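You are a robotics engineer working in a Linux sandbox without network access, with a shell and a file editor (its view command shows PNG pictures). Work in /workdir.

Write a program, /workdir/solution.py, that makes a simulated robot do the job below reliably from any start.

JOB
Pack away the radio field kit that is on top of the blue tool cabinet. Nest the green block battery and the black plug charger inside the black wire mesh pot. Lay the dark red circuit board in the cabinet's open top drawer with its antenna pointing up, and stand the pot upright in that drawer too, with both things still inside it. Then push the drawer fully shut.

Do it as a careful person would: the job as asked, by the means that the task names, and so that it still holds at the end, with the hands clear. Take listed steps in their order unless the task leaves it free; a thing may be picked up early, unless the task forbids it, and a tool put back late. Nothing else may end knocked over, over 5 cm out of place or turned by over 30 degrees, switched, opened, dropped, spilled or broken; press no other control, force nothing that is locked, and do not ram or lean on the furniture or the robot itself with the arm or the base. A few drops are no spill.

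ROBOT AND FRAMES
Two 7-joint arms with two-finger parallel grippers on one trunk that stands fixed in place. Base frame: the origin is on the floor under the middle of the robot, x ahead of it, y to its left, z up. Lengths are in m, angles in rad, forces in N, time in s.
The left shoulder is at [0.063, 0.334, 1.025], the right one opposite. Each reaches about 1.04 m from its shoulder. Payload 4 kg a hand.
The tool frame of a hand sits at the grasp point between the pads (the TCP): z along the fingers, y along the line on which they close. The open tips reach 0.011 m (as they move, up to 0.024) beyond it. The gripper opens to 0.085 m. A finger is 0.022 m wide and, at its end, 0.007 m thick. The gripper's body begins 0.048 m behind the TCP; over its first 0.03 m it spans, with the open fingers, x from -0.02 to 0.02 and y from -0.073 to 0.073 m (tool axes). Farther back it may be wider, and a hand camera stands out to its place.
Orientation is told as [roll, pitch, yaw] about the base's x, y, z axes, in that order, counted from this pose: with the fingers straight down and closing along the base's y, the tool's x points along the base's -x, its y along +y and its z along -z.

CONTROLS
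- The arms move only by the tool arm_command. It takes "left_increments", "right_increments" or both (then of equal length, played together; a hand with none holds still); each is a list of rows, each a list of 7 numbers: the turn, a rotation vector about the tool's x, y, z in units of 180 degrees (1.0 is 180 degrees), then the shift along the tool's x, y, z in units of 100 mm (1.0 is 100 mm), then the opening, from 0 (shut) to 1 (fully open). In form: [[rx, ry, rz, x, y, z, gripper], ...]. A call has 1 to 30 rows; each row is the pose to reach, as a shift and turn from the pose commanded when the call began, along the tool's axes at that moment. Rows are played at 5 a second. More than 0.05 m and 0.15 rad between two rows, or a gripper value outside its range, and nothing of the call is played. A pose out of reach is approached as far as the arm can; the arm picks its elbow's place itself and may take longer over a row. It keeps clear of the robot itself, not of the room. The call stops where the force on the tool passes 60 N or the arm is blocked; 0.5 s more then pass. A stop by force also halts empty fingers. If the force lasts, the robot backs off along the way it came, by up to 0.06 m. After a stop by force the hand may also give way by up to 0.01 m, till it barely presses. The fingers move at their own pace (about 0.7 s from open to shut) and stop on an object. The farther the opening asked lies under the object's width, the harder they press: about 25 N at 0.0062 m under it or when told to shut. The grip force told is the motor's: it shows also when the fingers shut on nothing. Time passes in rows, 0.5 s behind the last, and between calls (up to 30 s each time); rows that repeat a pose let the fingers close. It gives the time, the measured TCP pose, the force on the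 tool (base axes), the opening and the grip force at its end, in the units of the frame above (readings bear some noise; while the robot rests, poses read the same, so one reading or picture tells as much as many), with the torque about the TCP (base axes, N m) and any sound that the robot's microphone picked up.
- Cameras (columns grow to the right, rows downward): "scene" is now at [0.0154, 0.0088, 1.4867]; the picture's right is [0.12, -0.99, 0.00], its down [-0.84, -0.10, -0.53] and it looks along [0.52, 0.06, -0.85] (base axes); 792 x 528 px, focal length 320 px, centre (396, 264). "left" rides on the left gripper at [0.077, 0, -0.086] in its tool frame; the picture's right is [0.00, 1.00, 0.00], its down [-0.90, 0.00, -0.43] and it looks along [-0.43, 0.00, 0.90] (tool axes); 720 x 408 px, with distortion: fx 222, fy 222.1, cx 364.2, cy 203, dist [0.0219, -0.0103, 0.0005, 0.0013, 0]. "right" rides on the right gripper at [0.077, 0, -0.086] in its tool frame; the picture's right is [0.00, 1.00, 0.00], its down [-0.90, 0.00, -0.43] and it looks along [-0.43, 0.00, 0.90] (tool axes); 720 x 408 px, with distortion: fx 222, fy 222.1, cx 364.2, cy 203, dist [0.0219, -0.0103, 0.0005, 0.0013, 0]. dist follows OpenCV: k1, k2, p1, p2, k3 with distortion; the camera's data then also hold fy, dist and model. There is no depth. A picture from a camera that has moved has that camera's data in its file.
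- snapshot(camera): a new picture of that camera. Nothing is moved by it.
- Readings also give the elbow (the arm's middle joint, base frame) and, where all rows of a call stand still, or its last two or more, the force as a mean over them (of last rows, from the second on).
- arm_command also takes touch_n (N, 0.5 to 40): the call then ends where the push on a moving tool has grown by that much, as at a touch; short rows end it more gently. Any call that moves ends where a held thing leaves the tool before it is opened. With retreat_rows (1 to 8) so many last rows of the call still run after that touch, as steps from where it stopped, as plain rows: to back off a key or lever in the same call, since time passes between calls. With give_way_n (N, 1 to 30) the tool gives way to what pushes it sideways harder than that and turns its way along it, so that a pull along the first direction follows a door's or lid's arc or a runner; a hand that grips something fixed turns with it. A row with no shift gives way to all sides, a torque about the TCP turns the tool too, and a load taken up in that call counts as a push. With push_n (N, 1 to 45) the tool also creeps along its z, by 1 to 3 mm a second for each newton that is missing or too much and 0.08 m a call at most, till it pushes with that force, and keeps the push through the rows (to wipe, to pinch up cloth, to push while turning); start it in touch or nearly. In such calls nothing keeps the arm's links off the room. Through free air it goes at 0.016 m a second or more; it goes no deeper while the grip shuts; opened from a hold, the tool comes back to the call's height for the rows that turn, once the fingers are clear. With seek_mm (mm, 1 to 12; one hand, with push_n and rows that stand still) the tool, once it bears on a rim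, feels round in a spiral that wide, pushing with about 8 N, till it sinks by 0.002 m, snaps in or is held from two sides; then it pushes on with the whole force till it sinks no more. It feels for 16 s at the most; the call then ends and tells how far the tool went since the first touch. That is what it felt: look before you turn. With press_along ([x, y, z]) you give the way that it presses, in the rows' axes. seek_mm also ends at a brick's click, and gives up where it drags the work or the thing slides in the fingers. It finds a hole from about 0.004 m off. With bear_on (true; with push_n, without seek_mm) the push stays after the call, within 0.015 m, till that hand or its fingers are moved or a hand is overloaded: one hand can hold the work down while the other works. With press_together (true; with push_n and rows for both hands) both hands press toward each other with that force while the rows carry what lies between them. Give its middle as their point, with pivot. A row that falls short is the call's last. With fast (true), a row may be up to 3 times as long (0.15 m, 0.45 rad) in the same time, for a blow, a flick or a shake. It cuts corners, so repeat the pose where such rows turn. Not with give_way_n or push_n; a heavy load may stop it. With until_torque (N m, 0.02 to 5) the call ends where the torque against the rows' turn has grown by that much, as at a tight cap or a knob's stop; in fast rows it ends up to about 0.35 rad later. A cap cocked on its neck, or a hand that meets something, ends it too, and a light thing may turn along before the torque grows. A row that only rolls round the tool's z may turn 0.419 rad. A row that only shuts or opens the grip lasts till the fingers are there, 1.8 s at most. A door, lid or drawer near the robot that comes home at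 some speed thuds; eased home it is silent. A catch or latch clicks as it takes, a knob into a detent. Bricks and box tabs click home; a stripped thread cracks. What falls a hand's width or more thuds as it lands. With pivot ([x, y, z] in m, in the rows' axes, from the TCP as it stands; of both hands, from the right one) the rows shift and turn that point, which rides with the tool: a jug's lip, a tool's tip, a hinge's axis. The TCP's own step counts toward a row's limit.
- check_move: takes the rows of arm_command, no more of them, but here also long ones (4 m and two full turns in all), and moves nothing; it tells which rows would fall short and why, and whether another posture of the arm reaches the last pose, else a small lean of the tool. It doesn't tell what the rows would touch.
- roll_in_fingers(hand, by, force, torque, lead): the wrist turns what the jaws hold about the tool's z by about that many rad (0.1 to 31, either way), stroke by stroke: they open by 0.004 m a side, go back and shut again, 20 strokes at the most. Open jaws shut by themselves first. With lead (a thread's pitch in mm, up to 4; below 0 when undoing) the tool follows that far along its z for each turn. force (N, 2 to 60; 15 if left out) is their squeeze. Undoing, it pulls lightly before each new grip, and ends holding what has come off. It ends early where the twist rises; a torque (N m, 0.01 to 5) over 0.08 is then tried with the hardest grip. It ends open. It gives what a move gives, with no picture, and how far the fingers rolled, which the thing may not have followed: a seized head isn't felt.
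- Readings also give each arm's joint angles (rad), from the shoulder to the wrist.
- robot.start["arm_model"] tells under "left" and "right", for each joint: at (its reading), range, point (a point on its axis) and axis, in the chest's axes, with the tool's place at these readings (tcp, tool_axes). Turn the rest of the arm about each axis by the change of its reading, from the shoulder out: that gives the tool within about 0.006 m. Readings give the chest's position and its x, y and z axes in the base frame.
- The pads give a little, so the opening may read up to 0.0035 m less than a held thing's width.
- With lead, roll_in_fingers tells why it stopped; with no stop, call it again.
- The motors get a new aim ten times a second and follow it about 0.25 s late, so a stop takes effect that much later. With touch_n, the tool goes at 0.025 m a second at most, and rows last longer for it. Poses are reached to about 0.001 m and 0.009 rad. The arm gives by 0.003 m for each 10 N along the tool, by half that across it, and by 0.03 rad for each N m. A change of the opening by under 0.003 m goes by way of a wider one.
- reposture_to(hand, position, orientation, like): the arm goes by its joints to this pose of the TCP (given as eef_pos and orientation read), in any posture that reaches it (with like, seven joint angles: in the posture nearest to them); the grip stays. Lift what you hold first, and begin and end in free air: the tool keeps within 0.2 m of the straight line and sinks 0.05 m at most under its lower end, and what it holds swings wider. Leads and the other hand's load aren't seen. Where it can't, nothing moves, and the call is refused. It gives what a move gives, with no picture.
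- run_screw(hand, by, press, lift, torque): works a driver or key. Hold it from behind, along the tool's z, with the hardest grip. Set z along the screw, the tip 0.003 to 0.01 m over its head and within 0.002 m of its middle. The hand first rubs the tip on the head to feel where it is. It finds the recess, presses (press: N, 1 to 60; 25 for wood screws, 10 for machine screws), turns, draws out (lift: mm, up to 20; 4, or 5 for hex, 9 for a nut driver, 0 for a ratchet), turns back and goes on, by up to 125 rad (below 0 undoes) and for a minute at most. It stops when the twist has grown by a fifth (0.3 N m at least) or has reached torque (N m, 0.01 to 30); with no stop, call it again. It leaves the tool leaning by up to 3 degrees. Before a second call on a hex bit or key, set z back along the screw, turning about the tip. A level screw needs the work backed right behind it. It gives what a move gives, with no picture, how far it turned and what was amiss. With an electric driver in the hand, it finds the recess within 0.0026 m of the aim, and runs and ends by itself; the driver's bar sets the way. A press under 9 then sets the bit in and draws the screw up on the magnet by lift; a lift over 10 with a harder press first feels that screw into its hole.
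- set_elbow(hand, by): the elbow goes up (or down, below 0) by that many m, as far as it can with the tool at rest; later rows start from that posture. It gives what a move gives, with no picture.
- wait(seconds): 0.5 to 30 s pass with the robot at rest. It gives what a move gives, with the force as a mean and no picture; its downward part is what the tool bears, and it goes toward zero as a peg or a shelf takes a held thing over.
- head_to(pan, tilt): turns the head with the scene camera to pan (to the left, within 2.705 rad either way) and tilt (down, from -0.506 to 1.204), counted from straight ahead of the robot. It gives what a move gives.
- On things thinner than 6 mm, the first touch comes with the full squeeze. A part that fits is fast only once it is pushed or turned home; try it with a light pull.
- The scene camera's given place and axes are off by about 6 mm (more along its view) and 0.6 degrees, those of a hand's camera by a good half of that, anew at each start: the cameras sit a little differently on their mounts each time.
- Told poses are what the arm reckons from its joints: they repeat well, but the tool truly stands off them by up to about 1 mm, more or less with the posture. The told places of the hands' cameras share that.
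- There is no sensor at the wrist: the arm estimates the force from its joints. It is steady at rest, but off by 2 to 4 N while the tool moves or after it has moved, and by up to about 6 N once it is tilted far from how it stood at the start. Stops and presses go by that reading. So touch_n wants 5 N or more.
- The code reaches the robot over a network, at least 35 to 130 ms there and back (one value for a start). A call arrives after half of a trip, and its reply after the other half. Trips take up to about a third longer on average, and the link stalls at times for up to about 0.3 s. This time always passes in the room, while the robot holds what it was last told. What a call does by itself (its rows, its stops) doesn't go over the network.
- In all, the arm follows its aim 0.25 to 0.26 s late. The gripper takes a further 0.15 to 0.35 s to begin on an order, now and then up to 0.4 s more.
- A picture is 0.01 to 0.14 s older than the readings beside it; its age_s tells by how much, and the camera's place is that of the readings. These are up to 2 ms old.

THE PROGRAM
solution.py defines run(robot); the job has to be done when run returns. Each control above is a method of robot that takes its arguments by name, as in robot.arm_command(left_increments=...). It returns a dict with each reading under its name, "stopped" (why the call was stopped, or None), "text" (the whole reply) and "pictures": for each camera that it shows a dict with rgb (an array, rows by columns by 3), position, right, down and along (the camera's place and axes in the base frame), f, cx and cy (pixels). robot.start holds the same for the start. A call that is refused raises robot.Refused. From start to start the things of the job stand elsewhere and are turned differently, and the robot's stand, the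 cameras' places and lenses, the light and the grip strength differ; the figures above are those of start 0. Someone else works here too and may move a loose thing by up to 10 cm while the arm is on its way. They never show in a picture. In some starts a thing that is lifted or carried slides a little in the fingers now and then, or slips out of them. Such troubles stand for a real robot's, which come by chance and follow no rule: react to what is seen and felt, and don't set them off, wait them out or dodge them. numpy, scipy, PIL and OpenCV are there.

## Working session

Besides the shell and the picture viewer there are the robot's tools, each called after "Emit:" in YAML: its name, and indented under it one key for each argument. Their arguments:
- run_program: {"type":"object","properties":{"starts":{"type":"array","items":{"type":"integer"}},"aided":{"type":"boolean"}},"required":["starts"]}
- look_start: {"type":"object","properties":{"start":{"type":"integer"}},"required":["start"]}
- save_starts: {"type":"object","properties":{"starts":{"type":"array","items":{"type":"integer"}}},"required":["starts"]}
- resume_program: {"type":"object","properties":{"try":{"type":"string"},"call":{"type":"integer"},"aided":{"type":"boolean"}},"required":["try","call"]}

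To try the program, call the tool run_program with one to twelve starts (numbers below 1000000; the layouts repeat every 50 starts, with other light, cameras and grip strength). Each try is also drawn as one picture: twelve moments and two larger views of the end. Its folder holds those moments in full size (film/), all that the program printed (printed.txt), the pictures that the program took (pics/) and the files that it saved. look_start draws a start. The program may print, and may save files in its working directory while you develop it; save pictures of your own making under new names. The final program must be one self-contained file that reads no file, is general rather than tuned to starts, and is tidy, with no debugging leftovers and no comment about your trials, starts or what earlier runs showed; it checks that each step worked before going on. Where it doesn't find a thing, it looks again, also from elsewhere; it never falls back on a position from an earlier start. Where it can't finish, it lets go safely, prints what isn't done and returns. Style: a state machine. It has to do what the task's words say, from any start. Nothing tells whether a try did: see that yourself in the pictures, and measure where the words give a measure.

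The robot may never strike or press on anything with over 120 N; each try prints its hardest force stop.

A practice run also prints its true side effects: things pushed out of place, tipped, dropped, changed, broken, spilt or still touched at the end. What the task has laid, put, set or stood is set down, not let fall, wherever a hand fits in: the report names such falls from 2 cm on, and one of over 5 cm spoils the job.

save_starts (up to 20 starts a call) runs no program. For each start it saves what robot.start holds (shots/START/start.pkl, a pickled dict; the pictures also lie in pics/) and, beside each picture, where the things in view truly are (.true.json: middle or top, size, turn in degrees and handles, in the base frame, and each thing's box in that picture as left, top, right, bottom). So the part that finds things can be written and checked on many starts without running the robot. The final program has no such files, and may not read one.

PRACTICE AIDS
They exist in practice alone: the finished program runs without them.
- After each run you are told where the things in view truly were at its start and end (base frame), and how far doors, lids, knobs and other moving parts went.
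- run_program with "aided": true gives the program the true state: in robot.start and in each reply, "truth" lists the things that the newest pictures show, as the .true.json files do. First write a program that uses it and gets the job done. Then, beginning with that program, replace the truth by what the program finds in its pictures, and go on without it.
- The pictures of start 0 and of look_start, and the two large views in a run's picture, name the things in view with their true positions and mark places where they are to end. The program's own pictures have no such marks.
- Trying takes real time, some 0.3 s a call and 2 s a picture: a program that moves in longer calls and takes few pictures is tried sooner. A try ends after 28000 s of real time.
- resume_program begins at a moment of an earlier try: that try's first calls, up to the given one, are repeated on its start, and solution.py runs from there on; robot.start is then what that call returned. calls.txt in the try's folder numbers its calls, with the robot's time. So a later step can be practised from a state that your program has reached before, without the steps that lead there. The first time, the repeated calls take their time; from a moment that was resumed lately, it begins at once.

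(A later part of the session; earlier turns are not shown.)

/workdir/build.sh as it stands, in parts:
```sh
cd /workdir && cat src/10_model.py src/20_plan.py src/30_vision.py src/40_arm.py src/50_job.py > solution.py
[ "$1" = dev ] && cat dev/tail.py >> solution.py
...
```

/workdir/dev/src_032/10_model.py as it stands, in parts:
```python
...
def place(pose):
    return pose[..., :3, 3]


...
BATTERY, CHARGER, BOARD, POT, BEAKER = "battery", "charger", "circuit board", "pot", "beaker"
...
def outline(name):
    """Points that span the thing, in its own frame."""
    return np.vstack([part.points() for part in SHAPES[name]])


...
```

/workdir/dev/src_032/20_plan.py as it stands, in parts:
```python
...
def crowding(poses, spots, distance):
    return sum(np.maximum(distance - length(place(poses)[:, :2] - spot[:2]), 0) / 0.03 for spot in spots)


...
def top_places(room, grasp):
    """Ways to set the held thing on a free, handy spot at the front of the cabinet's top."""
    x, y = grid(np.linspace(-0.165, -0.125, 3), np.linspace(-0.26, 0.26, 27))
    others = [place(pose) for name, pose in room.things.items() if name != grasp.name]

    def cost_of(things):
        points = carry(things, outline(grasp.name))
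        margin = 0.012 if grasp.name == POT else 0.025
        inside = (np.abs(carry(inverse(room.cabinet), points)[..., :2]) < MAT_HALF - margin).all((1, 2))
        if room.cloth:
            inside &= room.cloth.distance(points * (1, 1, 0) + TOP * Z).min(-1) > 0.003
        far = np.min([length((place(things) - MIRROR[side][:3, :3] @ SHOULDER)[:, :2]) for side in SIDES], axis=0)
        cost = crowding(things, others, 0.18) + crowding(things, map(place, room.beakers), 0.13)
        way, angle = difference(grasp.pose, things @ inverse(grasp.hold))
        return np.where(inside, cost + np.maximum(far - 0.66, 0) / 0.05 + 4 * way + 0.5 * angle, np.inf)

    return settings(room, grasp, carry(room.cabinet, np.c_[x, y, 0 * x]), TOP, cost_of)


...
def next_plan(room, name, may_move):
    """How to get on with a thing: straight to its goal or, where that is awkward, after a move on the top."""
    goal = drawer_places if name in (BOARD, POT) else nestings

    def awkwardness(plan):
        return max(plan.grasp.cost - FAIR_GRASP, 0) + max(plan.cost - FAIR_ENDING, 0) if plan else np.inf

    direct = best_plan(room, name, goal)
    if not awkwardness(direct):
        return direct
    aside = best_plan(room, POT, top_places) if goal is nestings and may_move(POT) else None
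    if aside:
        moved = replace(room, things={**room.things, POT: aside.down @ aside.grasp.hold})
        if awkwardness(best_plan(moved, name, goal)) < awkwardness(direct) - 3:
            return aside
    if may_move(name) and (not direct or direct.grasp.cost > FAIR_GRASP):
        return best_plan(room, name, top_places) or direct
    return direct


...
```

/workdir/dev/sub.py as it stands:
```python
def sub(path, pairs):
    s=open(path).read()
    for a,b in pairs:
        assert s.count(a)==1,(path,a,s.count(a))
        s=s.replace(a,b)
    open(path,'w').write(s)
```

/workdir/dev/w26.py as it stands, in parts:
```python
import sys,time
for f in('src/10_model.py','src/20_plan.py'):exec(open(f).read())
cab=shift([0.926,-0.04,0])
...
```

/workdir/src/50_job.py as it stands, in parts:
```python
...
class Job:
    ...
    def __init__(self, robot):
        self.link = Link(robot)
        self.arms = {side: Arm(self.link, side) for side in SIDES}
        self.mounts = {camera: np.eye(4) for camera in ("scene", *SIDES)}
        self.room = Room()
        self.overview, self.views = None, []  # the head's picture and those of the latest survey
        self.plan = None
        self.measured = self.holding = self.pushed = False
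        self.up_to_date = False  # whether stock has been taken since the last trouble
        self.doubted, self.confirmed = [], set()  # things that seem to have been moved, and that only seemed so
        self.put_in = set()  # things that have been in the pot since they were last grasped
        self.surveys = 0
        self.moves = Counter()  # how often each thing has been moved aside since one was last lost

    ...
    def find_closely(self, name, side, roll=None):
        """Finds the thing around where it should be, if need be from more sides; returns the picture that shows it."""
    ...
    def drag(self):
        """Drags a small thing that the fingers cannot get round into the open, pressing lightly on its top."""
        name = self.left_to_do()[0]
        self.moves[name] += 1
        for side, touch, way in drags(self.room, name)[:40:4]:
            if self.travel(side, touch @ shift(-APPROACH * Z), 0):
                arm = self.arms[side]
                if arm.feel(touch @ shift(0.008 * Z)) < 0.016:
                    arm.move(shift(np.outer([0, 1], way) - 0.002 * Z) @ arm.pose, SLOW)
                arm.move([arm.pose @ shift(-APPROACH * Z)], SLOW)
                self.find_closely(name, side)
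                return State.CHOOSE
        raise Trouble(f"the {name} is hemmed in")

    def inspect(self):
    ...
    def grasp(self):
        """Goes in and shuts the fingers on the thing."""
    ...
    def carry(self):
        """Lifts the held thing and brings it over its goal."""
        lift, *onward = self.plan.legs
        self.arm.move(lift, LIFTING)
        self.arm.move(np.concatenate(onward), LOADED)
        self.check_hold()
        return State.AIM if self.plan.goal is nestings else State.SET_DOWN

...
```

```bash
cd /workdir && python3 - <<'E'
import sys;sys.path.insert(0,'dev')
from sub import sub
sub('src/20_plan.py',[
('''    others = [place(pose) for name, pose in room.things.items() if name != grasp.name]

    def cost_of(things):
        points = carry(things, outline(grasp.name))
''','''    others = [place(pose) for name, pose in room.things.items() if name != grasp.name]
    spacing = 0.28 if room.nested == {BATTERY, CHARGER} else 0.18  # a filled pot only has to be out of the way

    def cost_of(things):
        points = carry(things, outline(grasp.name))
'''),
('crowding(things, others, 0.18) + crowding','crowding(things, others, spacing) + crowding'),
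('if goal is nestings and may_move(POT) else None','if name != POT and may_move(POT) else None'),
])
sub('src/50_job.py',[
('''# how often each thing has been moved aside since one was last lost''','''# how often each thing has been moved aside since one was last lost or put away'''),
('''            self.find_closely(name, side)
        print(f"The {name} is",''','''            self.find_closely(name, side)
        if goal is not top_places:
            self.moves.clear()
        print(f"The {name} is",'''),
])
E
export OMP_NUM_THREADS=1; python3 dev/fuzz2.py 6,15,59,79 & python3 dev/fuzz2.py 91,98,103,114; wait; grep -h "M" /tmp/f2[ab].txt | head -20
```

```text
91 OK C[ 0.93 -0.04] board[ 0.83 -0.25] yaw-52 pot[-0.04  0.09]  pot4 c0>5M cir61 c2>1 pot4 c1>1
6 OK C[0.98 0.01] board[ 0.84 -0.19] yaw56 pot[-0.02  0.1 ]  pot4 c1>5M cir61 c1>1 pot4 c1>1
98 OK C[0.98 0.01] board[ 0.84 -0.19] yaw-10 pot[0.01 0.14]  pot4 c2>5M cir22 c3>1 pot4 c1>1
15 OK C[ 0.93 -0.04] board[ 0.82 -0.18] yaw-7 pot[-0.04  0.11]  pot4 c1>4M cir22 c3>2 pot4 c0>1
59 OK C[0.88 0.01] board[ 0.81 -0.19] yaw-40 pot[-0.06  0.05]  pot4 c0>3M cir61 c2>1 pot4 c0>1
103 OK C[ 0.93 -0.04] board[ 0.87 -0.2 ] yaw121 pot[-0.11  0.04]  pot4 c0>6M cir61 c2>1 pot4 c0>1
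79 OK C[ 0.93 -0.04] board[ 0.81 -0.17] yaw65 pot[-0.05  0.1 ]  pot4 c0>7M cir61 c1>1 pot4 c0>1
114 OK C[ 0.88 -0.09] board[ 0.69 -0.33] yaw-4 pot[0.02 0.11]  pot4 c0>3M cir22 c2>2 pot4 c0>1
```

Emit:
save_starts:
  starts: [40,41,42,43,44,45,46,47,48,49]

```text
shots/40: start.pkl, pics/000_scene.true.json, pics/000_right.true.json, pics/000_left.true.json
shots/41: start.pkl, pics/000_scene.true.json, pics/000_right.true.json, pics/000_left.true.json
shots/42: start.pkl, pics/000_scene.true.json, pics/000_right.true.json, pics/000_left.true.json
shots/43: start.pkl, pics/000_scene.true.json, pics/000_right.true.json, pics/000_left.true.json
shots/44: start.pkl, pics/000_scene.true.json, pics/000_right.true.json, pics/000_left.true.json
shots/45: start.pkl, pics/000_scene.true.json, pics/000_right.true.json, pics/000_left.true.json
shots/46: start.pkl, pics/000_scene.true.json, pics/000_right.true.json, pics/000_left.true.json
shots/47: start.pkl, pics/000_scene.true.json, pics/000_right.true.json, pics/000_left.true.json
shots/48: start.pkl, pics/000_scene.true.json, pics/000_right.true.json, pics/000_left.true.json
shots/49: start.pkl, pics/000_scene.true.json, pics/000_right.true.json, pics/000_left.true.json
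```

```bash
cd /workdir; for s in 42 49; do grep -n -B5 -A1 -m1 "left the tool" runs/032_start$s/calls.txt | cut -c1-230; done; head -5 runs/032_start42/calls.txt | cut -c1-200
```

```text
1 7.3 s reposture_to
2 15.8 s reposture_to
3 16.9 s head_to
4 17.0 s snapshot
5 18.1 s arm_command
```

```bash
cd /workdir && ls && wc -l src/*.py && awk 'length>120 {print FILENAME": "FNR}' src/*.py && diff -r src dev/src_032; cat build.sh
```

```text
__pycache__
build.sh
dev
mont.py
pics
runs
shots
solution.py
src
start0
tab.py
tab2.py
v
  316 src/10_model.py
  464 src/20_plan.py
  483 src/30_vision.py
  110 src/40_arm.py
  467 src/50_job.py
 1840 total
diff -r src/20_plan.py dev/src_032/20_plan.py
335d334
<     spacing = 0.28 if room.nested == {BATTERY, CHARGER} else 0.18  # a filled pot only has to be out of the way
344c343
<         cost = crowding(things, others, spacing) + crowding(things, map(place, room.beakers), 0.13)
---
>         cost = crowding(things, others, 0.18) + crowding(things, map(place, room.beakers), 0.13)
398c397
<     aside = best_plan(room, POT, top_places) if name != POT and may_move(POT) else None
---
>     aside = best_plan(room, POT, top_places) if goal is nestings and may_move(POT) else None
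diff -r src/50_job.py dev/src_032/50_job.py
51c51
<         self.moves = Counter()  # how often each thing has been moved aside since one was last lost or put away
---
>         self.moves = Counter()  # how often each thing has been moved aside since one was last lost
385,386d384
<         if goal is not top_places:
<             self.moves.clear()
cd /workdir && cat src/10_model.py src/20_plan.py src/30_vision.py src/40_arm.py src/50_job.py > solution.py
[ "$1" = dev ] && cat dev/tail.py >> solution.py
python3 -c "import ast;ast.parse(open('solution.py').read())"; python3 -m pyflakes solution.py 2>/dev/null | head
```

```bash
cd /workdir && cat src/50_job.py
```

```text
# ---------------------------------------------------------------------------- the job

ORDER = (BATTERY, CHARGER, BOARD, POT)
# The distance and the slant from which each thing shows best.
CLOSE_LOOK = {BATTERY: (0.20, 25 * DEG), CHARGER: (0.20, 10 * DEG), BOARD: (0.24, 0), POT: (0.22, 0)}
NEARBY = 0.22  # a thing no farther than this from a grasp may get in its way if it is moved
SHUT_WITHIN = 0.004
MOST_TROUBLES, MOST_STEPS = 12, 250


class State(Enum):
    BEGIN = auto()
    SURVEY = auto()
    MEASURE = auto()
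    TAKE_STOCK = auto()
    CHOOSE = auto()
    DRAG = auto()
    INSPECT = auto()
    REACH = auto()
    LOOK_AGAIN = auto()
    GRASP = auto()
    CARRY = auto()
    AIM = auto()
    NEST = auto()
    SET_DOWN = auto()
    CHECK = auto()
    PUSH = auto()
    CHECK_DRAWER = auto()
    RECOVER = auto()
    GIVE_UP = auto()
    DONE = auto()


class Job:
    """The state machine: the method of each state does one step, checks it and names the next state."""

    def __init__(self, robot):
        self.link = Link(robot)
        self.arms = {side: Arm(self.link, side) for side in SIDES}
        self.mounts = {camera: np.eye(4) for camera in ("scene", *SIDES)}
        self.room = Room()
        self.overview, self.views = None, []  # the head's picture and those of the latest survey
        self.plan = None
        self.measured = self.holding = self.pushed = False
        self.up_to_date = False  # whether stock has been taken since the last trouble
        self.doubted, self.confirmed = [], set()  # things that seem to have been moved, and that only seemed so
        self.put_in = set()  # things that have been in the pot since they were last grasped
        self.surveys = 0
        self.moves = Counter()  # how often each thing has been moved aside since one was last lost or put away

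    def run(self):
        state, steps, troubles = State.BEGIN, 0, 0
        while state is not State.DONE:
            steps += 1
            if troubles > MOST_TROUBLES or steps > MOST_STEPS:
                state = State.GIVE_UP
            try:
                state = getattr(self, state.name.lower())()
            except Trouble as trouble:
                print(f"{state.name}: {trouble}")
                troubles += 1
                state = State.RECOVER

    # ------------------------------------------------------------------------ moving and looking

    @property
    def arm(self):
        return self.arms[self.plan.grasp.side]

    def left_to_do(self):
        done = self.room.nested | set(filter(self.room.in_drawer, self.room.stowed))
        return [name for name in ORDER if name not in done]

    def travel(self, side, pose, opening):
        """Brings an empty hand to the pose, with the other one parked; tells whether it has a clear way there."""
        for other in SIDES:
            if other != side and pose is not PARKED[side]:
                self.park(other)
        arm = self.arms[side]
        balls = np.vstack([hand_balls(arm.opening), hand_balls(opening)])
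        legs = route(side, arm.pose, pose, balls, self.room.obstacles(side))
        if legs:
            arm.move(legs[0], LOADED)
            arm.opening = opening
            arm.move(np.concatenate(legs[1:]), FREE)
        return bool(legs)

    def park(self, side):
        arm = self.arms[side]
        if max(difference(arm.pose, PARKED[side])) > 0.05 and not self.travel(side, PARKED[side], arm.opening):
            arm.rise(place(PARKED[side])[2])
            arm.reposture(PARKED[side])

    def picture(self, camera, zoom=1.0):
        view = View(camera, self.link.call("snapshot", camera=camera)["pictures"][camera], self.mounts, zoom)
        if camera in SIDES:
            arm = self.arms[camera]
            view.cover_balls(arm.pose, hand_balls(arm.width)[:FINGER_BALLS])
            if self.holding:
                view.cover_balls(arm.pose, self.plan.grasp.balls()[HAND_BALLS:] + (0, 0, 0, 0.008))
            if self.measured:
                view.cover_inside(self.room.cabinet)
        return view

    def look(self, target, distance, slant=0, sides=SIDES, roll=None):
        """A picture of the target from above, by the hand that gets the best view of it."""
        choices = []
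        for side in sides:
            near = posture(side, self.arms[side].pose)[0][6] if roll is None else roll
            poses = viewpoints(self.room, side, target, distance, slant, near)
            choices += [(cost, side, pose) for cost, pose in poses[:40:8]]
        for _, side, pose in sorted(choices, key=lambda choice: choice[0]):
            if self.travel(side, pose, FULL_OPENING):
                return self.picture(side)
        raise Trouble("there is no way to a place to look from")

    def find_closely(self, name, side, roll=None):
        """Finds the thing around where it should be, if need be from more sides; returns the picture that shows it."""
        expected, (distance, slant) = place(self.room.things[name]), CLOSE_LOOK[name]
        for farther, turned in ((0, roll), (0.06, -1.0), (0.12, 1.0)):
            view = self.look(expected, distance + farther, slant, SIDES if farther else [side], turned)
            pose, sureness = locate(self.room, [view], name, near=expected)
            if sureness > SURE:
                self.room.things[name] = pose
                return view
        del self.room.things[name]
        raise Trouble(f"the {name} is not where it should be")

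    def doubts(self, view):
        """Notes the things at and near the planned grasp that the picture does not show in their places."""
        self.doubted = [name for name, pose in self.room.things.items()
                        if name not in self.confirmed and difference(pose, self.plan.grasp.pose)[0] < NEARBY
                        and has_left(view, name, pose)]
        return self.doubted

    def look_into_pot(self, side):
        view = self.find_closely(POT, side)
        return pot_contents(view, self.room.things[POT])

    def check_hold(self):
        if self.arm.width < 0.002:
            raise Trouble(f"the {self.plan.grasp.name} is no longer in the fingers")

    def let_go(self, spread, way):
        """Opens the fingers by that much and draws the hand off along the way."""
        arm = self.arm
        arm.grip(arm.width + spread)
        self.holding = False
        if arm.width < arm.opening - 0.0005:  # the fingers' backs bear on something, and might take it along
            arm.grip(arm.opening - 0.003)
        arm.move([shift(way) @ arm.pose], SLOW)

    # ------------------------------------------------------------------------ finding things

    def begin(self):
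        """Parks the hands and finds the cabinet with the head's camera."""
        for side, arm in self.arms.items():
            arm.reposture(PARKED[side])
        for pan, tilt in ((0.0, 0.85), (0.4, 0.7), (-0.4, 0.7)):
            self.link.call("head_to", pan=pan, tilt=tilt)
            self.overview = self.picture("scene")
            self.room.cabinet = find_cabinet([self.overview], shift(0.9 * X), 0.4, 0.008)
            if self.room.cabinet is not None:
                return State.SURVEY
        raise Trouble("the cabinet is not to be seen")

    def survey(self):
        """Looks over the cabinet with the hands' cameras; later times from elsewhere, and into the drawer too."""
        again = self.surveys > 0
        aside = again * carry(turn(Z, 2.4 * self.surveys), 0.04 * X[None])[0]
        stops = [(-0.30, 1.1)] * again + [(-0.16, 2.2), (-0.04, 0.0)]
        self.views = []
        self.surveys += 1
        for side, y in (("right", -0.15), ("left", 0.15)):
            for x, roll in stops:
                target = carry(self.room.cabinet, np.array([[x, y, TOP]]))[0] + aside
                self.views.append(self.look(target, 0.36, sides=[side], roll=roll))
        return State.TAKE_STOCK if self.measured else State.MEASURE

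    def measure(self):
        """Measures the cabinet, its drawer and the cloth on it, and how the cameras sit."""
        room = self.room
        cabinet = find_cabinet(self.views, room.cabinet, 0.06, 0.005)
        cabinet, misfit = (None, np.inf) if cabinet is None else calibrate([self.overview, *self.views], cabinet)
        drawer_out = find_drawer(self.views, cabinet) if misfit < 0.6 else None
        if drawer_out is None:
            raise Trouble("the cabinet and its drawer do not show clearly")
        room.cabinet, room.drawer_out, room.cloth = cabinet, drawer_out, find_cloth(self.views, cabinet)
        for view in self.views:
            view.cover_inside(cabinet)
        self.measured = True
        return State.TAKE_STOCK

    def take_stock(self):
        """Finds the things in the survey's pictures, the large ones first."""
        room = self.room
        room.things = {}
        for name in (BOARD, POT):
            pose, sureness = locate(room, self.views, name)
            if sureness <= 0:
                raise Trouble(f"the {name} is not to be seen")
            room.things[name] = pose
        room.beakers = find_beakers(room, self.views)
        outside = {}
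        for name in (BATTERY, CHARGER):
            pose, outside[name] = locate(room, self.views, name)
            if pose is not None:
                room.things[name] = pose

        # A thing counts as nested if two of three agree: it was put in, it shows in there, it shows nowhere else.
        self.put_in |= room.nested
        room.nested = {name for name in self.put_in if outside[name] < SURE}
        disputed = (self.put_in | {name for name in outside if outside[name] < 2 * SURE}) - room.nested
        if disputed:
            room.nested |= disputed & self.look_into_pot(self.views[-1].camera)
        room.things = {name: pose for name, pose in room.things.items() if name not in room.nested}
        for name in self.left_to_do():
            if name not in room.things:
                raise Trouble(f"the {name} is not to be seen")
        self.up_to_date = True
        return State.CHOOSE

    # ------------------------------------------------------------------------ taking a thing

    def choose(self):
        """Plans the next step of the job."""
        if not self.up_to_date:
            return State.SURVEY
        if not self.left_to_do():
            return State.PUSH
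        name = self.left_to_do()[0]
        self.plan = next_plan(self.room, name, lambda thing: self.moves[thing] < 2)
        if self.plan:
            return State.INSPECT
        if name in (BOARD, POT) and self.room.in_drawer(name):  # it came to rest there, out of reach
            self.room.stowed.add(name)
            return State.CHOOSE
        if name in (BOARD, POT) or self.moves[name] >= 4:
            raise Trouble(f"the {name} cannot be reached")
        return State.DRAG

    def drag(self):
        """Drags a small thing that the fingers cannot get round into the open, pressing lightly on its top."""
        name = self.left_to_do()[0]
        self.moves[name] += 1
        for side, touch, way in drags(self.room, name)[:40:4]:
            if self.travel(side, touch @ shift(-APPROACH * Z), 0):
                arm = self.arms[side]
                if arm.feel(touch @ shift(0.008 * Z)) < 0.016:
                    arm.move(shift(np.outer([0, 1], way) - 0.002 * Z) @ arm.pose, SLOW)
                arm.move([arm.pose @ shift(-APPROACH * Z)], SLOW)
                self.find_closely(name, side)
                return State.CHOOSE
        raise Trouble(f"the {name} is hemmed in")

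    def inspect(self):
        """Looks closely at the thing that is to be taken, and fits the plan to where it is."""
        planned = self.plan.grasp
        name, side, expected = planned.name, planned.side, self.room.things[planned.name]
        view = self.find_closely(name, side, posture(side, planned.pose)[0][6])
        if difference(expected, self.room.things[name])[0] > 0.02:
            print(f"The {name} has been moved.")
            return State.CHOOSE
        if self.doubts(view):
            return State.LOOK_AGAIN
        for grasp in grasps(self.room, name, [side], like=planned.pose)[:12:4]:
            plan = difference(grasp.pose, planned.pose)[1] < 25 * DEG and delivery(self.room, grasp, self.plan.goal)
            if plan:
                self.plan = plan
                return State.REACH
        return State.CHOOSE

    def reach(self):
        """Brings the fingers before the thing, and looks whether all is still as it was."""
        grasp = self.plan.grasp
        if not self.travel(grasp.side, grasp.ready, grasp.opening):
            self.room.failed_grasps.append(grasp.pose)
            return State.CHOOSE
        return State.LOOK_AGAIN if self.doubts(self.picture(grasp.side, zoom=0.75)) else State.GRASP

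    def look_again(self):
        """Finds anew the things that seem to have been moved."""
        for name in self.doubted:
            expected = self.room.things[name]
            self.find_closely(name, self.plan.grasp.side)
            if difference(expected, self.room.things[name])[0] > 0.005:
                print(f"The {name} has been moved.")
            else:
                self.confirmed.add(name)
        return State.CHOOSE

    def grasp(self):
        """Goes in and shuts the fingers on the thing."""
        grasp, arm = self.plan.grasp, self.arm
        self.confirmed.clear()
        if arm.feel(grasp.pose) < 0.004:
            arm.grip(0)
            self.holding = 0.6 * grasp.width < arm.width < grasp.width + 0.008
            if self.holding:
                del self.room.things[grasp.name]
                self.room.stowed.discard(grasp.name)
                self.put_in.discard(grasp.name)
                return State.CARRY
            arm.grip(grasp.opening)
        self.room.failed_grasps += [grasp.pose, grasp.pose @ turn(Z, np.pi)]
        arm.move([grasp.ready], SLOW)
        raise Trouble(f"the fingers did not get the {grasp.name}")

    # ------------------------------------------------------------------------ putting it in its place

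    def carry(self):
        """Lifts the held thing and brings it over its goal."""
        lift, *onward = self.plan.legs
        self.arm.move(lift, LIFTING)
        self.arm.move(np.concatenate(onward), LOADED)
        self.check_hold()
        return State.AIM if self.plan.goal is nestings else State.SET_DOWN

    def aim(self):
        """Looks whether the pot still stands under the held thing, and follows it if it does not."""
        room, arm, plan = self.room, self.arm, self.plan
        views = [self.picture(arm.side, zoom=0.75)]
        if not has_left(views[0], POT, room.things[POT]):
            return State.NEST
        arm.move([shift(0.07 * Z) @ plan.above], LOADED)
        views.append(self.picture(arm.side))
        pose, sureness = locate(room, views, POT, near=place(room.things[POT]))
        if sureness < SURE / 2:
            raise Trouble("the pot is not where it should be")
        if difference(pose, room.things[POT])[0] < 0.004:
            arm.move([plan.above], LOADED)
            return State.NEST
        print("The pot has been moved.")
        room.things[POT] = pose
        self.plan = delivery(room, plan.grasp, nestings, start=arm.pose) or plan
        if self.plan is plan:
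            raise Trouble("there is no way into the pot")
        return State.CARRY

    def nest(self):
        """Lowers the held thing into the pot as far as it goes, and releases it there."""
        plan, arm, name = self.plan, self.arm, self.plan.grasp.name
        rim = place(self.room.things[POT])[2] + POT_HEIGHT / 2
        highest = max(rim - 0.005, place(plan.down @ plan.grasp.hold)[2] + 0.005)
        for aside in np.outer([0, 0.007, -0.007], unit(np.cross(plan.down[:3, 1], Z))):
            arm.move([shift(aside) @ plan.above], SLOW)
            arm.feel(shift(aside) @ plan.down)
            self.check_hold()
            if place(arm.pose @ plan.grasp.hold)[2] < highest:
                self.let_go(LET_GO, (place(plan.above) - place(arm.pose))[2] * Z)
                self.room.nested.add(name)
                return State.CHECK
            arm.move([shift(aside) @ plan.above], SLOW)
        raise Trouble(f"the {name} does not go into the pot")

    def set_down(self):
        """Lowers the held thing until it stands, and releases it."""
        plan, arm, name = self.plan, self.arm, self.plan.grasp.name
        arm.move([shift(0.035 * Z) @ plan.down], LOADED)
        arm.feel(shift(-0.015 * Z) @ plan.down)
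        self.check_hold()
        if place(arm.pose)[2] - place(plan.down)[2] > 0.03:
            arm.move([plan.above], SLOW)
            raise Trouble(f"the {name} met something on its way down")
        self.room.things[name] = plan.down @ plan.grasp.hold
        if plan.goal is top_places:
            self.moves[name] += 1
        else:
            self.room.stowed.add(name)
        self.let_go(2 * LET_GO, APPROACH * Z)
        return State.CHECK

    def check(self):
        """Looks whether the thing is where it was put."""
        name, side, goal = self.plan.grasp.name, self.plan.grasp.side, self.plan.goal
        if goal is nestings or name == POT:
            contents = self.look_into_pot(side)
            on_top = CHARGER if CHARGER in self.room.nested else BATTERY
            if on_top in self.room.nested - contents:
                raise Trouble(f"the {on_top} does not show in the pot")
        else:
            self.find_closely(name, side)
        if goal is not top_places:
            self.moves.clear()
        print(f"The {name} is", "in the pot." if goal is nestings
              else "in the drawer." if self.room.in_drawer(name) else "on a handier spot.")
        return State.CHOOSE

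    # ------------------------------------------------------------------------ shutting the drawer

    def push(self):
        """Eases the drawer home with the fingertips."""
        self.pushed = True
        way = self.room.cabinet[:3, 0]
        for side, before, home in pushes(self.room)[:60:6]:
            if self.travel(side, before, 0):
                arm = self.arms[side]
                arm.feel(shift(0.012 * way) @ home, force=20)
                self.room.slide_drawer(max((place(home) - place(arm.pose)) @ way, 0))
                arm.move([shift(-PUSH_START * way) @ arm.pose], SLOW)
                return State.CHECK_DRAWER
        raise Trouble("no hand gets to the drawer's handle")

    def check_drawer(self):
        """Looks from above whether the drawer is shut."""
        room = self.room
        front = carry(room.cabinet, np.array([[-TOP_HALF[0] - room.drawer_out - 0.04, 0, TOP]]))[0]
        for roll in (None, -1.0, 1.0):
            drawer_out = find_drawer([self.look(front, 0.28, roll=roll)], room.cabinet)
            if drawer_out is not None:
                room.slide_drawer(max(drawer_out, 0))
                break
        if drawer_out is None or drawer_out > SHUT_WITHIN:
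            raise Trouble("the drawer is not seen to be shut")
        for side in SIDES:
            self.park(side)
        print("The drawer is shut, and the job is done.")
        return State.DONE

    # ------------------------------------------------------------------------ trouble

    def recover(self):
        """Puts down what is still held and draws the hands back, so that stock can be taken anew."""
        self.up_to_date = False
        if self.holding:
            self.arm.grip(0)
            if self.arm.width > 0.002:
                plan = delivery(self.room, self.plan.grasp, top_places, start=self.arm.pose)
                if plan and self.plan.goal is not top_places:
                    self.plan = plan
                    return State.CARRY
                self.put_down()
            self.holding = False
            self.moves.clear()
        if self.room.cabinet is None:
            return State.BEGIN
        for side, arm in self.arms.items():
            arm.rise(TOP + POT_HEIGHT + 0.04)
            self.park(side)
        return State.PUSH if self.pushed else State.SURVEY

    def put_down(self):
        """Sets the held thing on what is under it, or back where it was taken if that is only the room's floor."""
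        arm, grasp = self.arm, self.plan.grasp
        if not self.room.level_under(carry(arm.pose @ grasp.hold, outline(grasp.name))).all():
            arm.rise(TOP + POT_HEIGHT + 0.12)
            arm.move([shift((place(arm.pose) - place(grasp.pose))[2] * Z) @ grasp.pose], LOADED)
        arm.feel(shift((DRAWER_FLOOR - place(arm.pose)[2]) * Z) @ arm.pose)
        self.let_go(2 * LET_GO, APPROACH * Z)

    def give_up(self):
        """Lets go safely, draws the hands back and tells what is not done."""
        with suppress(Trouble):
            if self.holding:
                self.put_down()
            for side in SIDES if self.room.cabinet is not None else ():
                self.park(side)
        steps = [f"the {name} is not in the {'drawer' if name in (BOARD, POT) else 'pot'}"
                 for name in self.left_to_do()]
        print("Not done:", "; ".join(steps + ["the drawer is not shut."]))
        return State.DONE


def run(robot):
    Job(robot).run()
```

```bash
cd /workdir && cat src/10_model.py
```

```text
"""Pack the radio field kit into the top drawer of the blue tool cabinet.

A state machine (class Job) looks at the cabinet, nests the battery and the charger in the
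pot, lays the board in the drawer, stands the pot beside it and pushes the drawer shut.
Everything is located in the cameras' pictures; only the sizes of the robot, the furniture
and the things are built in. Poses are 4 x 4 matrices in the base frame, in m and rad.
"""
from collections import Counter
from contextlib import suppress
from copy import copy
from dataclasses import dataclass, field, replace
from enum import Enum, auto
from itertools import product

import cv2
import numpy as np
from scipy.optimize import least_squares
from scipy.spatial.transform import Rotation

# ---------------------------------------------------------------------------- geometry

X, Y, Z = np.eye(3)
DEG = np.pi / 180


def shift(offset):
    """The translation(s) by offset."""
    offset = np.asarray(offset, float)
    pose = np.tile(np.eye(4), offset.shape[:-1] + (1, 1))
    pose[..., :3, 3] = offset
    return pose


def turn(axis, angle=1.0):
    """The rotation(s) by angle about axis."""
    vector = np.asarray(angle, float)[..., None] * axis
    pose = shift(np.zeros_like(vector))
    matrices = Rotation.from_rotvec(vector.reshape(-1, 3)).as_matrix()
    pose[..., :3, :3] = matrices.reshape(vector.shape[:-1] + (3, 3))
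    return pose


def inverse(pose):
    return np.linalg.inv(pose)


def place(pose):
    return pose[..., :3, 3]


def axes_of(pose):
    """The pose(s) moved to the origin."""
    return shift(-place(pose)) @ pose


def carry(pose, points):
    """The points (n x 3) as seen from outside the pose(s)."""
    return points @ np.swapaxes(pose[..., :3, :3], -1, -2) + pose[..., None, :3, 3]


def rotation_vector(pose):
    return Rotation.from_matrix(pose[..., :3, :3]).as_rotvec()


def length(vector):
    return np.linalg.norm(vector, axis=-1)


def difference(first, second):
    """How far apart two poses are, and by how much they are turned against each other."""
    return length(place(first) - place(second)), length(rotation_vector(inverse(first) @ second))


def levelled(pose):
    """The pose's axes, turned the shortest way until one of them is upright."""
    steepest = pose[:3, np.abs(pose[2, :3]).argmax()]
    up = steepest * np.sign(steepest[2])
    return turn(unit(np.cross(up, Z)), np.arccos(min(up[2], 1))) @ axes_of(pose)


def unit(vector):
    return vector / np.maximum(length(vector), 1e-9)[..., None]


def grid(*ranges):
    """All combinations of the values, as one array for each range."""
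    return [values.ravel() for values in np.meshgrid(*ranges, indexing="ij")]


def ring(radius, height, count):
    angle = np.linspace(0, 2 * np.pi, count, endpoint=False)
    return np.stack([radius * np.cos(angle), radius * np.sin(angle), 0 * angle + height], -1)


@dataclass
class Box:
    low: tuple
    high: tuple

    @property
    def middle(self):
        return (np.array(self.low) + self.high) / 2

    @property
    def half(self):
        return (np.array(self.high) - self.low) / 2

    def points(self):
        return np.array(list(product(*zip(self.low, self.high))))

    def edge_points(self, spacing=0.02):
        steps = [np.linspace(a, b, int((b - a) / spacing) + 2) for a, b in zip(self.low, self.high)]
        points = np.stack(grid(*steps), -1)
        return points[np.isclose(np.abs(points - self.middle), self.half).sum(1) >= 2]

    def distance(self, points):
        over = np.abs(points - self.middle) - self.half
        return length(np.maximum(over, 0)) + np.minimum(over.max(-1), 0)


@dataclass
class Tube:
    """An upright cylinder about the z axis; solid if inner is 0."""
    inner: float
    outer: float
    low: float
    high: float

    def points(self):
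        return np.vstack([ring(self.outer, z, 16) for z in (self.low, self.high)])

    def edge_points(self, spacing=0.05):
        heights = np.linspace(self.low, self.high, int((self.high - self.low) / spacing) + 2)
        return np.vstack([ring(self.outer, z, 12) for z in heights])

    def distance(self, points):
        radius = length(points[..., :2])
        across = np.maximum(radius - self.outer, self.inner - radius if self.inner else -1)
        along = np.maximum(points[..., 2] - self.high, self.low - points[..., 2])
        outside = np.hypot(np.maximum(across, 0), np.maximum(along, 0))
        return outside + np.minimum(np.maximum(across, along), 0)


@dataclass
class Body:
    """A rigid set of boxes and tubes at a pose."""
    parts: list
    pose: np.ndarray = field(default_factory=lambda: np.eye(4))

    def distance(self, points):
        own = (points - place(self.pose)) @ self.pose[:3, :3]
        return np.min([part.distance(own) for part in self.parts], axis=0)


def clearance(bodies, poses, balls):
    """For each pose, the least gap between the balls (x, y, z, radius) on it and the bodies."""
    centres = carry(poses, balls[:, :3])
    return np.min([(body.distance(centres) - balls[:, 3]).min(-1) for body in bodies], axis=0)


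# ---------------------------------------------------------------------------- the things

BATTERY, CHARGER, BOARD, POT, BEAKER = "battery", "charger", "circuit board", "pot", "beaker"
POT_INNER, POT_OUTER, POT_HEIGHT, POT_FLOOR = 0.036, 0.040, 0.098, 0.004
BEAKER_RADIUS, BEAKER_HEIGHT = 0.037, 0.096  # with its spout
CLOTH_THICKNESS = 0.004

SHAPES = {
    BATTERY: [Box((-0.013, -0.009, -0.024), (0.013, 0.009, 0.021)),
              Box((-0.010, -0.004, 0.021), (0.010, 0.004, 0.024))],
    CHARGER: [Box((-0.031, -0.018, -0.012), (0.012, 0.018, 0.012)),
              Box((0.012, -0.0115, -0.002), (0.031, 0.0115, 0.002))],
    BOARD: [Box((-0.0305, -0.058, -0.008), (0.0305, 0.058, -0.0005)),  # the board itself
            Box((0.0125, 0.037, -0.001), (0.031, 0.059, 0.014)),       # its network jack
            Box((-0.0305, -0.058, -0.001), (-0.008, 0.058, 0.007)),    # its buttons
            Box((-0.007, -0.048, -0.001), (0.058, -0.016, 0.013)),     # the radio module
            Box((0.032, -0.044, 0.013), (0.041, -0.035, 0.062))],      # the antenna
    POT: [Tube(POT_INNER, POT_OUTER, -POT_HEIGHT / 2, POT_HEIGHT / 2),
          Tube(0, POT_OUTER, -POT_HEIGHT / 2, POT_FLOOR - POT_HEIGHT / 2)],
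}
SOLIDS = {**SHAPES, POT: [Tube(0, POT_OUTER, -POT_HEIGHT / 2, POT_HEIGHT / 2)],
          BEAKER: [Tube(0, BEAKER_RADIUS, -BEAKER_HEIGHT / 2, BEAKER_HEIGHT / 2)]}


def outline(name):
    """Points that span the thing, in its own frame."""
    return np.vstack([part.points() for part in SHAPES[name]])


def specks(name):
    """Balls of no size along the thing's edges."""
    points = np.vstack([part.edge_points() for part in SOLIDS[name]])
    return np.c_[points, np.zeros(len(points))]


def lowest(name, pose):
    return carry(pose, outline(name))[..., 2].min(-1)


def resting(name, pose, level):
    """The pose(s), raised or lowered so that the thing stands on that level."""
    return shift((level - lowest(name, pose))[..., None] * Z) @ pose


# ---------------------------------------------------------------------------- the cabinet
# Its frame lies on the floor under the middle of its top, with x toward its back.

TOP, LIP_TOP, DRAWER_FLOOR, DRAWER_TOP, HANDLE_HEIGHT = 0.85, 0.8605, 0.706, 0.821, 0.803
MAT_HALF, TOP_HALF = np.array([0.222, 0.322]), np.array([0.230, 0.330])
DRAWER_HALF, PANEL_HALF, PANEL_THICKNESS, HANDLE_DEPTH = 0.29, 0.305, 0.016, 0.033
SIDE_WALL, BACK_WALL = -0.49, 0.24
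GAP = 0.004  # the least room that any planned move leaves


def furniture(drawer_out):
    """The cabinet, its drawer and what adjoins it; fingertips may come close to the floors."""
    (x, y), (mat_x, mat_y) = TOP_HALF, MAT_HALF
    panel = -x - drawer_out
    parts = [Box((-x, -y, DRAWER_TOP), (x, y, TOP - GAP)),
             Box((panel, -y, 0), (x, y, DRAWER_FLOOR - GAP)),
             Box((panel, -PANEL_HALF, 0), (panel + PANEL_THICKNESS, PANEL_HALF, DRAWER_TOP)),
             Box((panel - HANDLE_DEPTH, -PANEL_HALF, 0.79), (panel, PANEL_HALF, DRAWER_TOP - GAP)),
             Box((-2, -2, 0), (1, SIDE_WALL + 0.02, 3)),
             Box((BACK_WALL, -2, 0), (1, 2, 3)),
             Box((-2, y + 0.03, 0), (1, 2, 0.90))]
    for sign in (-1, 1):
        xs, ys = sorted([sign * mat_x, sign * x]), sorted([sign * mat_y, sign * y])
        sides = sorted([sign * DRAWER_HALF, sign * y])
        parts += [Box((xs[0], -y, DRAWER_TOP), (xs[1], y, LIP_TOP)),
                  Box((-x, ys[0], DRAWER_TOP), (x, ys[1], LIP_TOP)),
                  Box((panel, sides[0], 0), (x, sides[1], DRAWER_TOP))]
    return parts


# ---------------------------------------------------------------------------- the robot

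SIDES = ("left", "right")
MIRROR = {"left": np.eye(4), "right": np.diag([1.0, -1.0, 1.0, 1.0])}
SHOULDER = np.array([0.06, 0.33, 1.025])
UPPER_ARM, FOREARM, HAND = 0.4208, 0.3143, 0.3097
FULL_OPENING = 0.085
FINGERS_DOWN = np.diag([-1.0, 1.0, -1.0, 1.0])
PARKED = {"left": shift([0.32, 0.40, 1.15]) @ turn(Z, np.pi) @ FINGERS_DOWN,
          "right": shift([0.32, -0.32, 1.15]) @ turn(Z, np.pi) @ FINGERS_DOWN}
HAND_CAMERA = shift([0.077, 0, -0.086]) @ turn(Y, -25.5 * DEG) @ turn(Z, 90 * DEG)
TRUNK = Body([Box((-0.2, -0.46, 0), (0.16, 0.46, 0.92)), Box((-0.2, -0.09, 0), (0.10, 0.09, 1.7))])


def posture(side, pose):
    """The joint angles that reach the pose(s) with the elbow up, and how far the wrist is out."""
    pose = MIRROR[side] @ pose @ MIRROR[side]
    wrist = place(pose) - HAND * pose[..., :3, 2] - SHOULDER
    reach = length(wrist)
    span = np.clip(reach, 0.15, UPPER_ARM + FOREARM - 1e-4)
    heading = np.arctan2(wrist[..., 1], wrist[..., 0])
    bend = np.arccos((span ** 2 - UPPER_ARM ** 2 - FOREARM ** 2) / (2 * UPPER_ARM * FOREARM))
    lean = (np.arccos(wrist[..., 2] / reach)
            - np.arccos((span ** 2 + UPPER_ARM ** 2 - FOREARM ** 2) / (2 * span * UPPER_ARM)))
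    hand = turn(Y, -lean - bend) @ turn(Z, -heading) @ pose
    joints = [-heading, lean, 0 * lean, bend, np.arctan2(hand[..., 1, 2], hand[..., 0, 2]),
              np.arccos(np.clip(hand[..., 2, 2], -1, 1)), np.arctan2(-hand[..., 2, 1], hand[..., 2, 0])]
    return np.stack(joints, -1), reach


def tool_pose(side, joints):
    """The pose(s) of the tool at these joint angles."""
    q = np.moveaxis(joints, -1, 0)
    pose = (shift(SHOULDER) @ turn(Z, -q[0]) @ turn(Y, q[1]) @ turn(Z, q[2]) @ shift(UPPER_ARM * Z)
            @ turn(Y, q[3]) @ turn(Z, q[4]) @ shift(FOREARM * Z)
            @ turn(Y, q[5]) @ turn(Z, q[6] + np.pi) @ shift(HAND * Z))
    return MIRROR[side] @ pose @ MIRROR[side]


def elbow_place(side, pose):
    """Where the elbow is when it is held up."""
    heading, lean = posture(side, pose)[0][:2]
    return place(MIRROR[side] @ shift(SHOULDER) @ turn(Z, -heading) @ turn(Y, lean) @ shift(UPPER_ARM * Z))


def strain(side, pose):
    """0 for pose(s) that the arm takes with ease, rising toward its limits, infinite beyond."""
    joints, reach = posture(side, pose)
    q = np.abs(np.moveaxis(joints, -1, 0))
    used = np.stack([(reach - 0.69) / 0.041, (q[0] - 1.3) / 0.6, (q[3] - 2.15) / 0.27, (q[4] - 1.3) / 0.7,
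                     (q[5] - 1.8) / 0.19, (0.6 - q[5]) / 0.35, (q[6] - 2.3) / 0.55])
    return np.where(used.max(0) > 1, np.inf, (np.maximum(used, 0) ** 2).sum(0))


def fingertip(opening):
    """How far the fingertips reach beyond the TCP."""
    return np.sqrt(0.0575 ** 2 - (opening / 2 - 0.0057) ** 2) - 0.0332


PAD_BALLS = 16  # so many of the hand's balls, the first ones, make up the fingers' ends


def hand_balls(opening):
    """Balls (x, y, z, radius) that cover the hand and the wrist, in the tool frame."""
    tip, half = fingertip(opening), opening / 2
    finger = [(0.004, 0.004, 0.004), (0.004, 0.013, 0.004), (0.0045, 0.022, 0.0045), (0.006, 0.031, 0.005),
              (0.008, 0.037, 0.006), (0.010, 0.043, 0.007), (0.022, 0.051, 0.009)]
    balls = [(x, sign * (half + out), tip - back, radius)
             for out, back, radius in finger for sign in (-1, 1) for x in (-0.007, 0.007)]
    for sign in (-1, 1):
        balls += [(0, sign * (half + 0.007), tip - 0.060, 0.019), (0, sign * (0.5 * half + 0.036), tip - 0.072, 0.016),
                  (0, sign * (0.15 * half + 0.049), tip - 0.092, 0.016)]
    balls += [(0, 0, -0.072, 0.026), (0, 0, -0.10, 0.042), (0, 0, -0.135, 0.047), (0, 0, -0.17, 0.048),
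              (0, 0, -0.21, 0.048), (0, 0, -0.26, 0.05), (0, 0, -HAND, 0.06),
              (0.055, 0, -0.12, 0.02), (0.056, 0, -0.148, 0.023)]
    for sign in (-1, 1):
        balls += [(0.083, sign * 0.008, -0.099, 0.027), (0.056, sign * 0.03, -0.148, 0.024),
                  (-0.046, sign * 0.008, -0.101, 0.017), (-0.046, sign * 0.008, -0.12, 0.017)]
    return np.array(balls)


HAND_BALLS = len(hand_balls(0))
```

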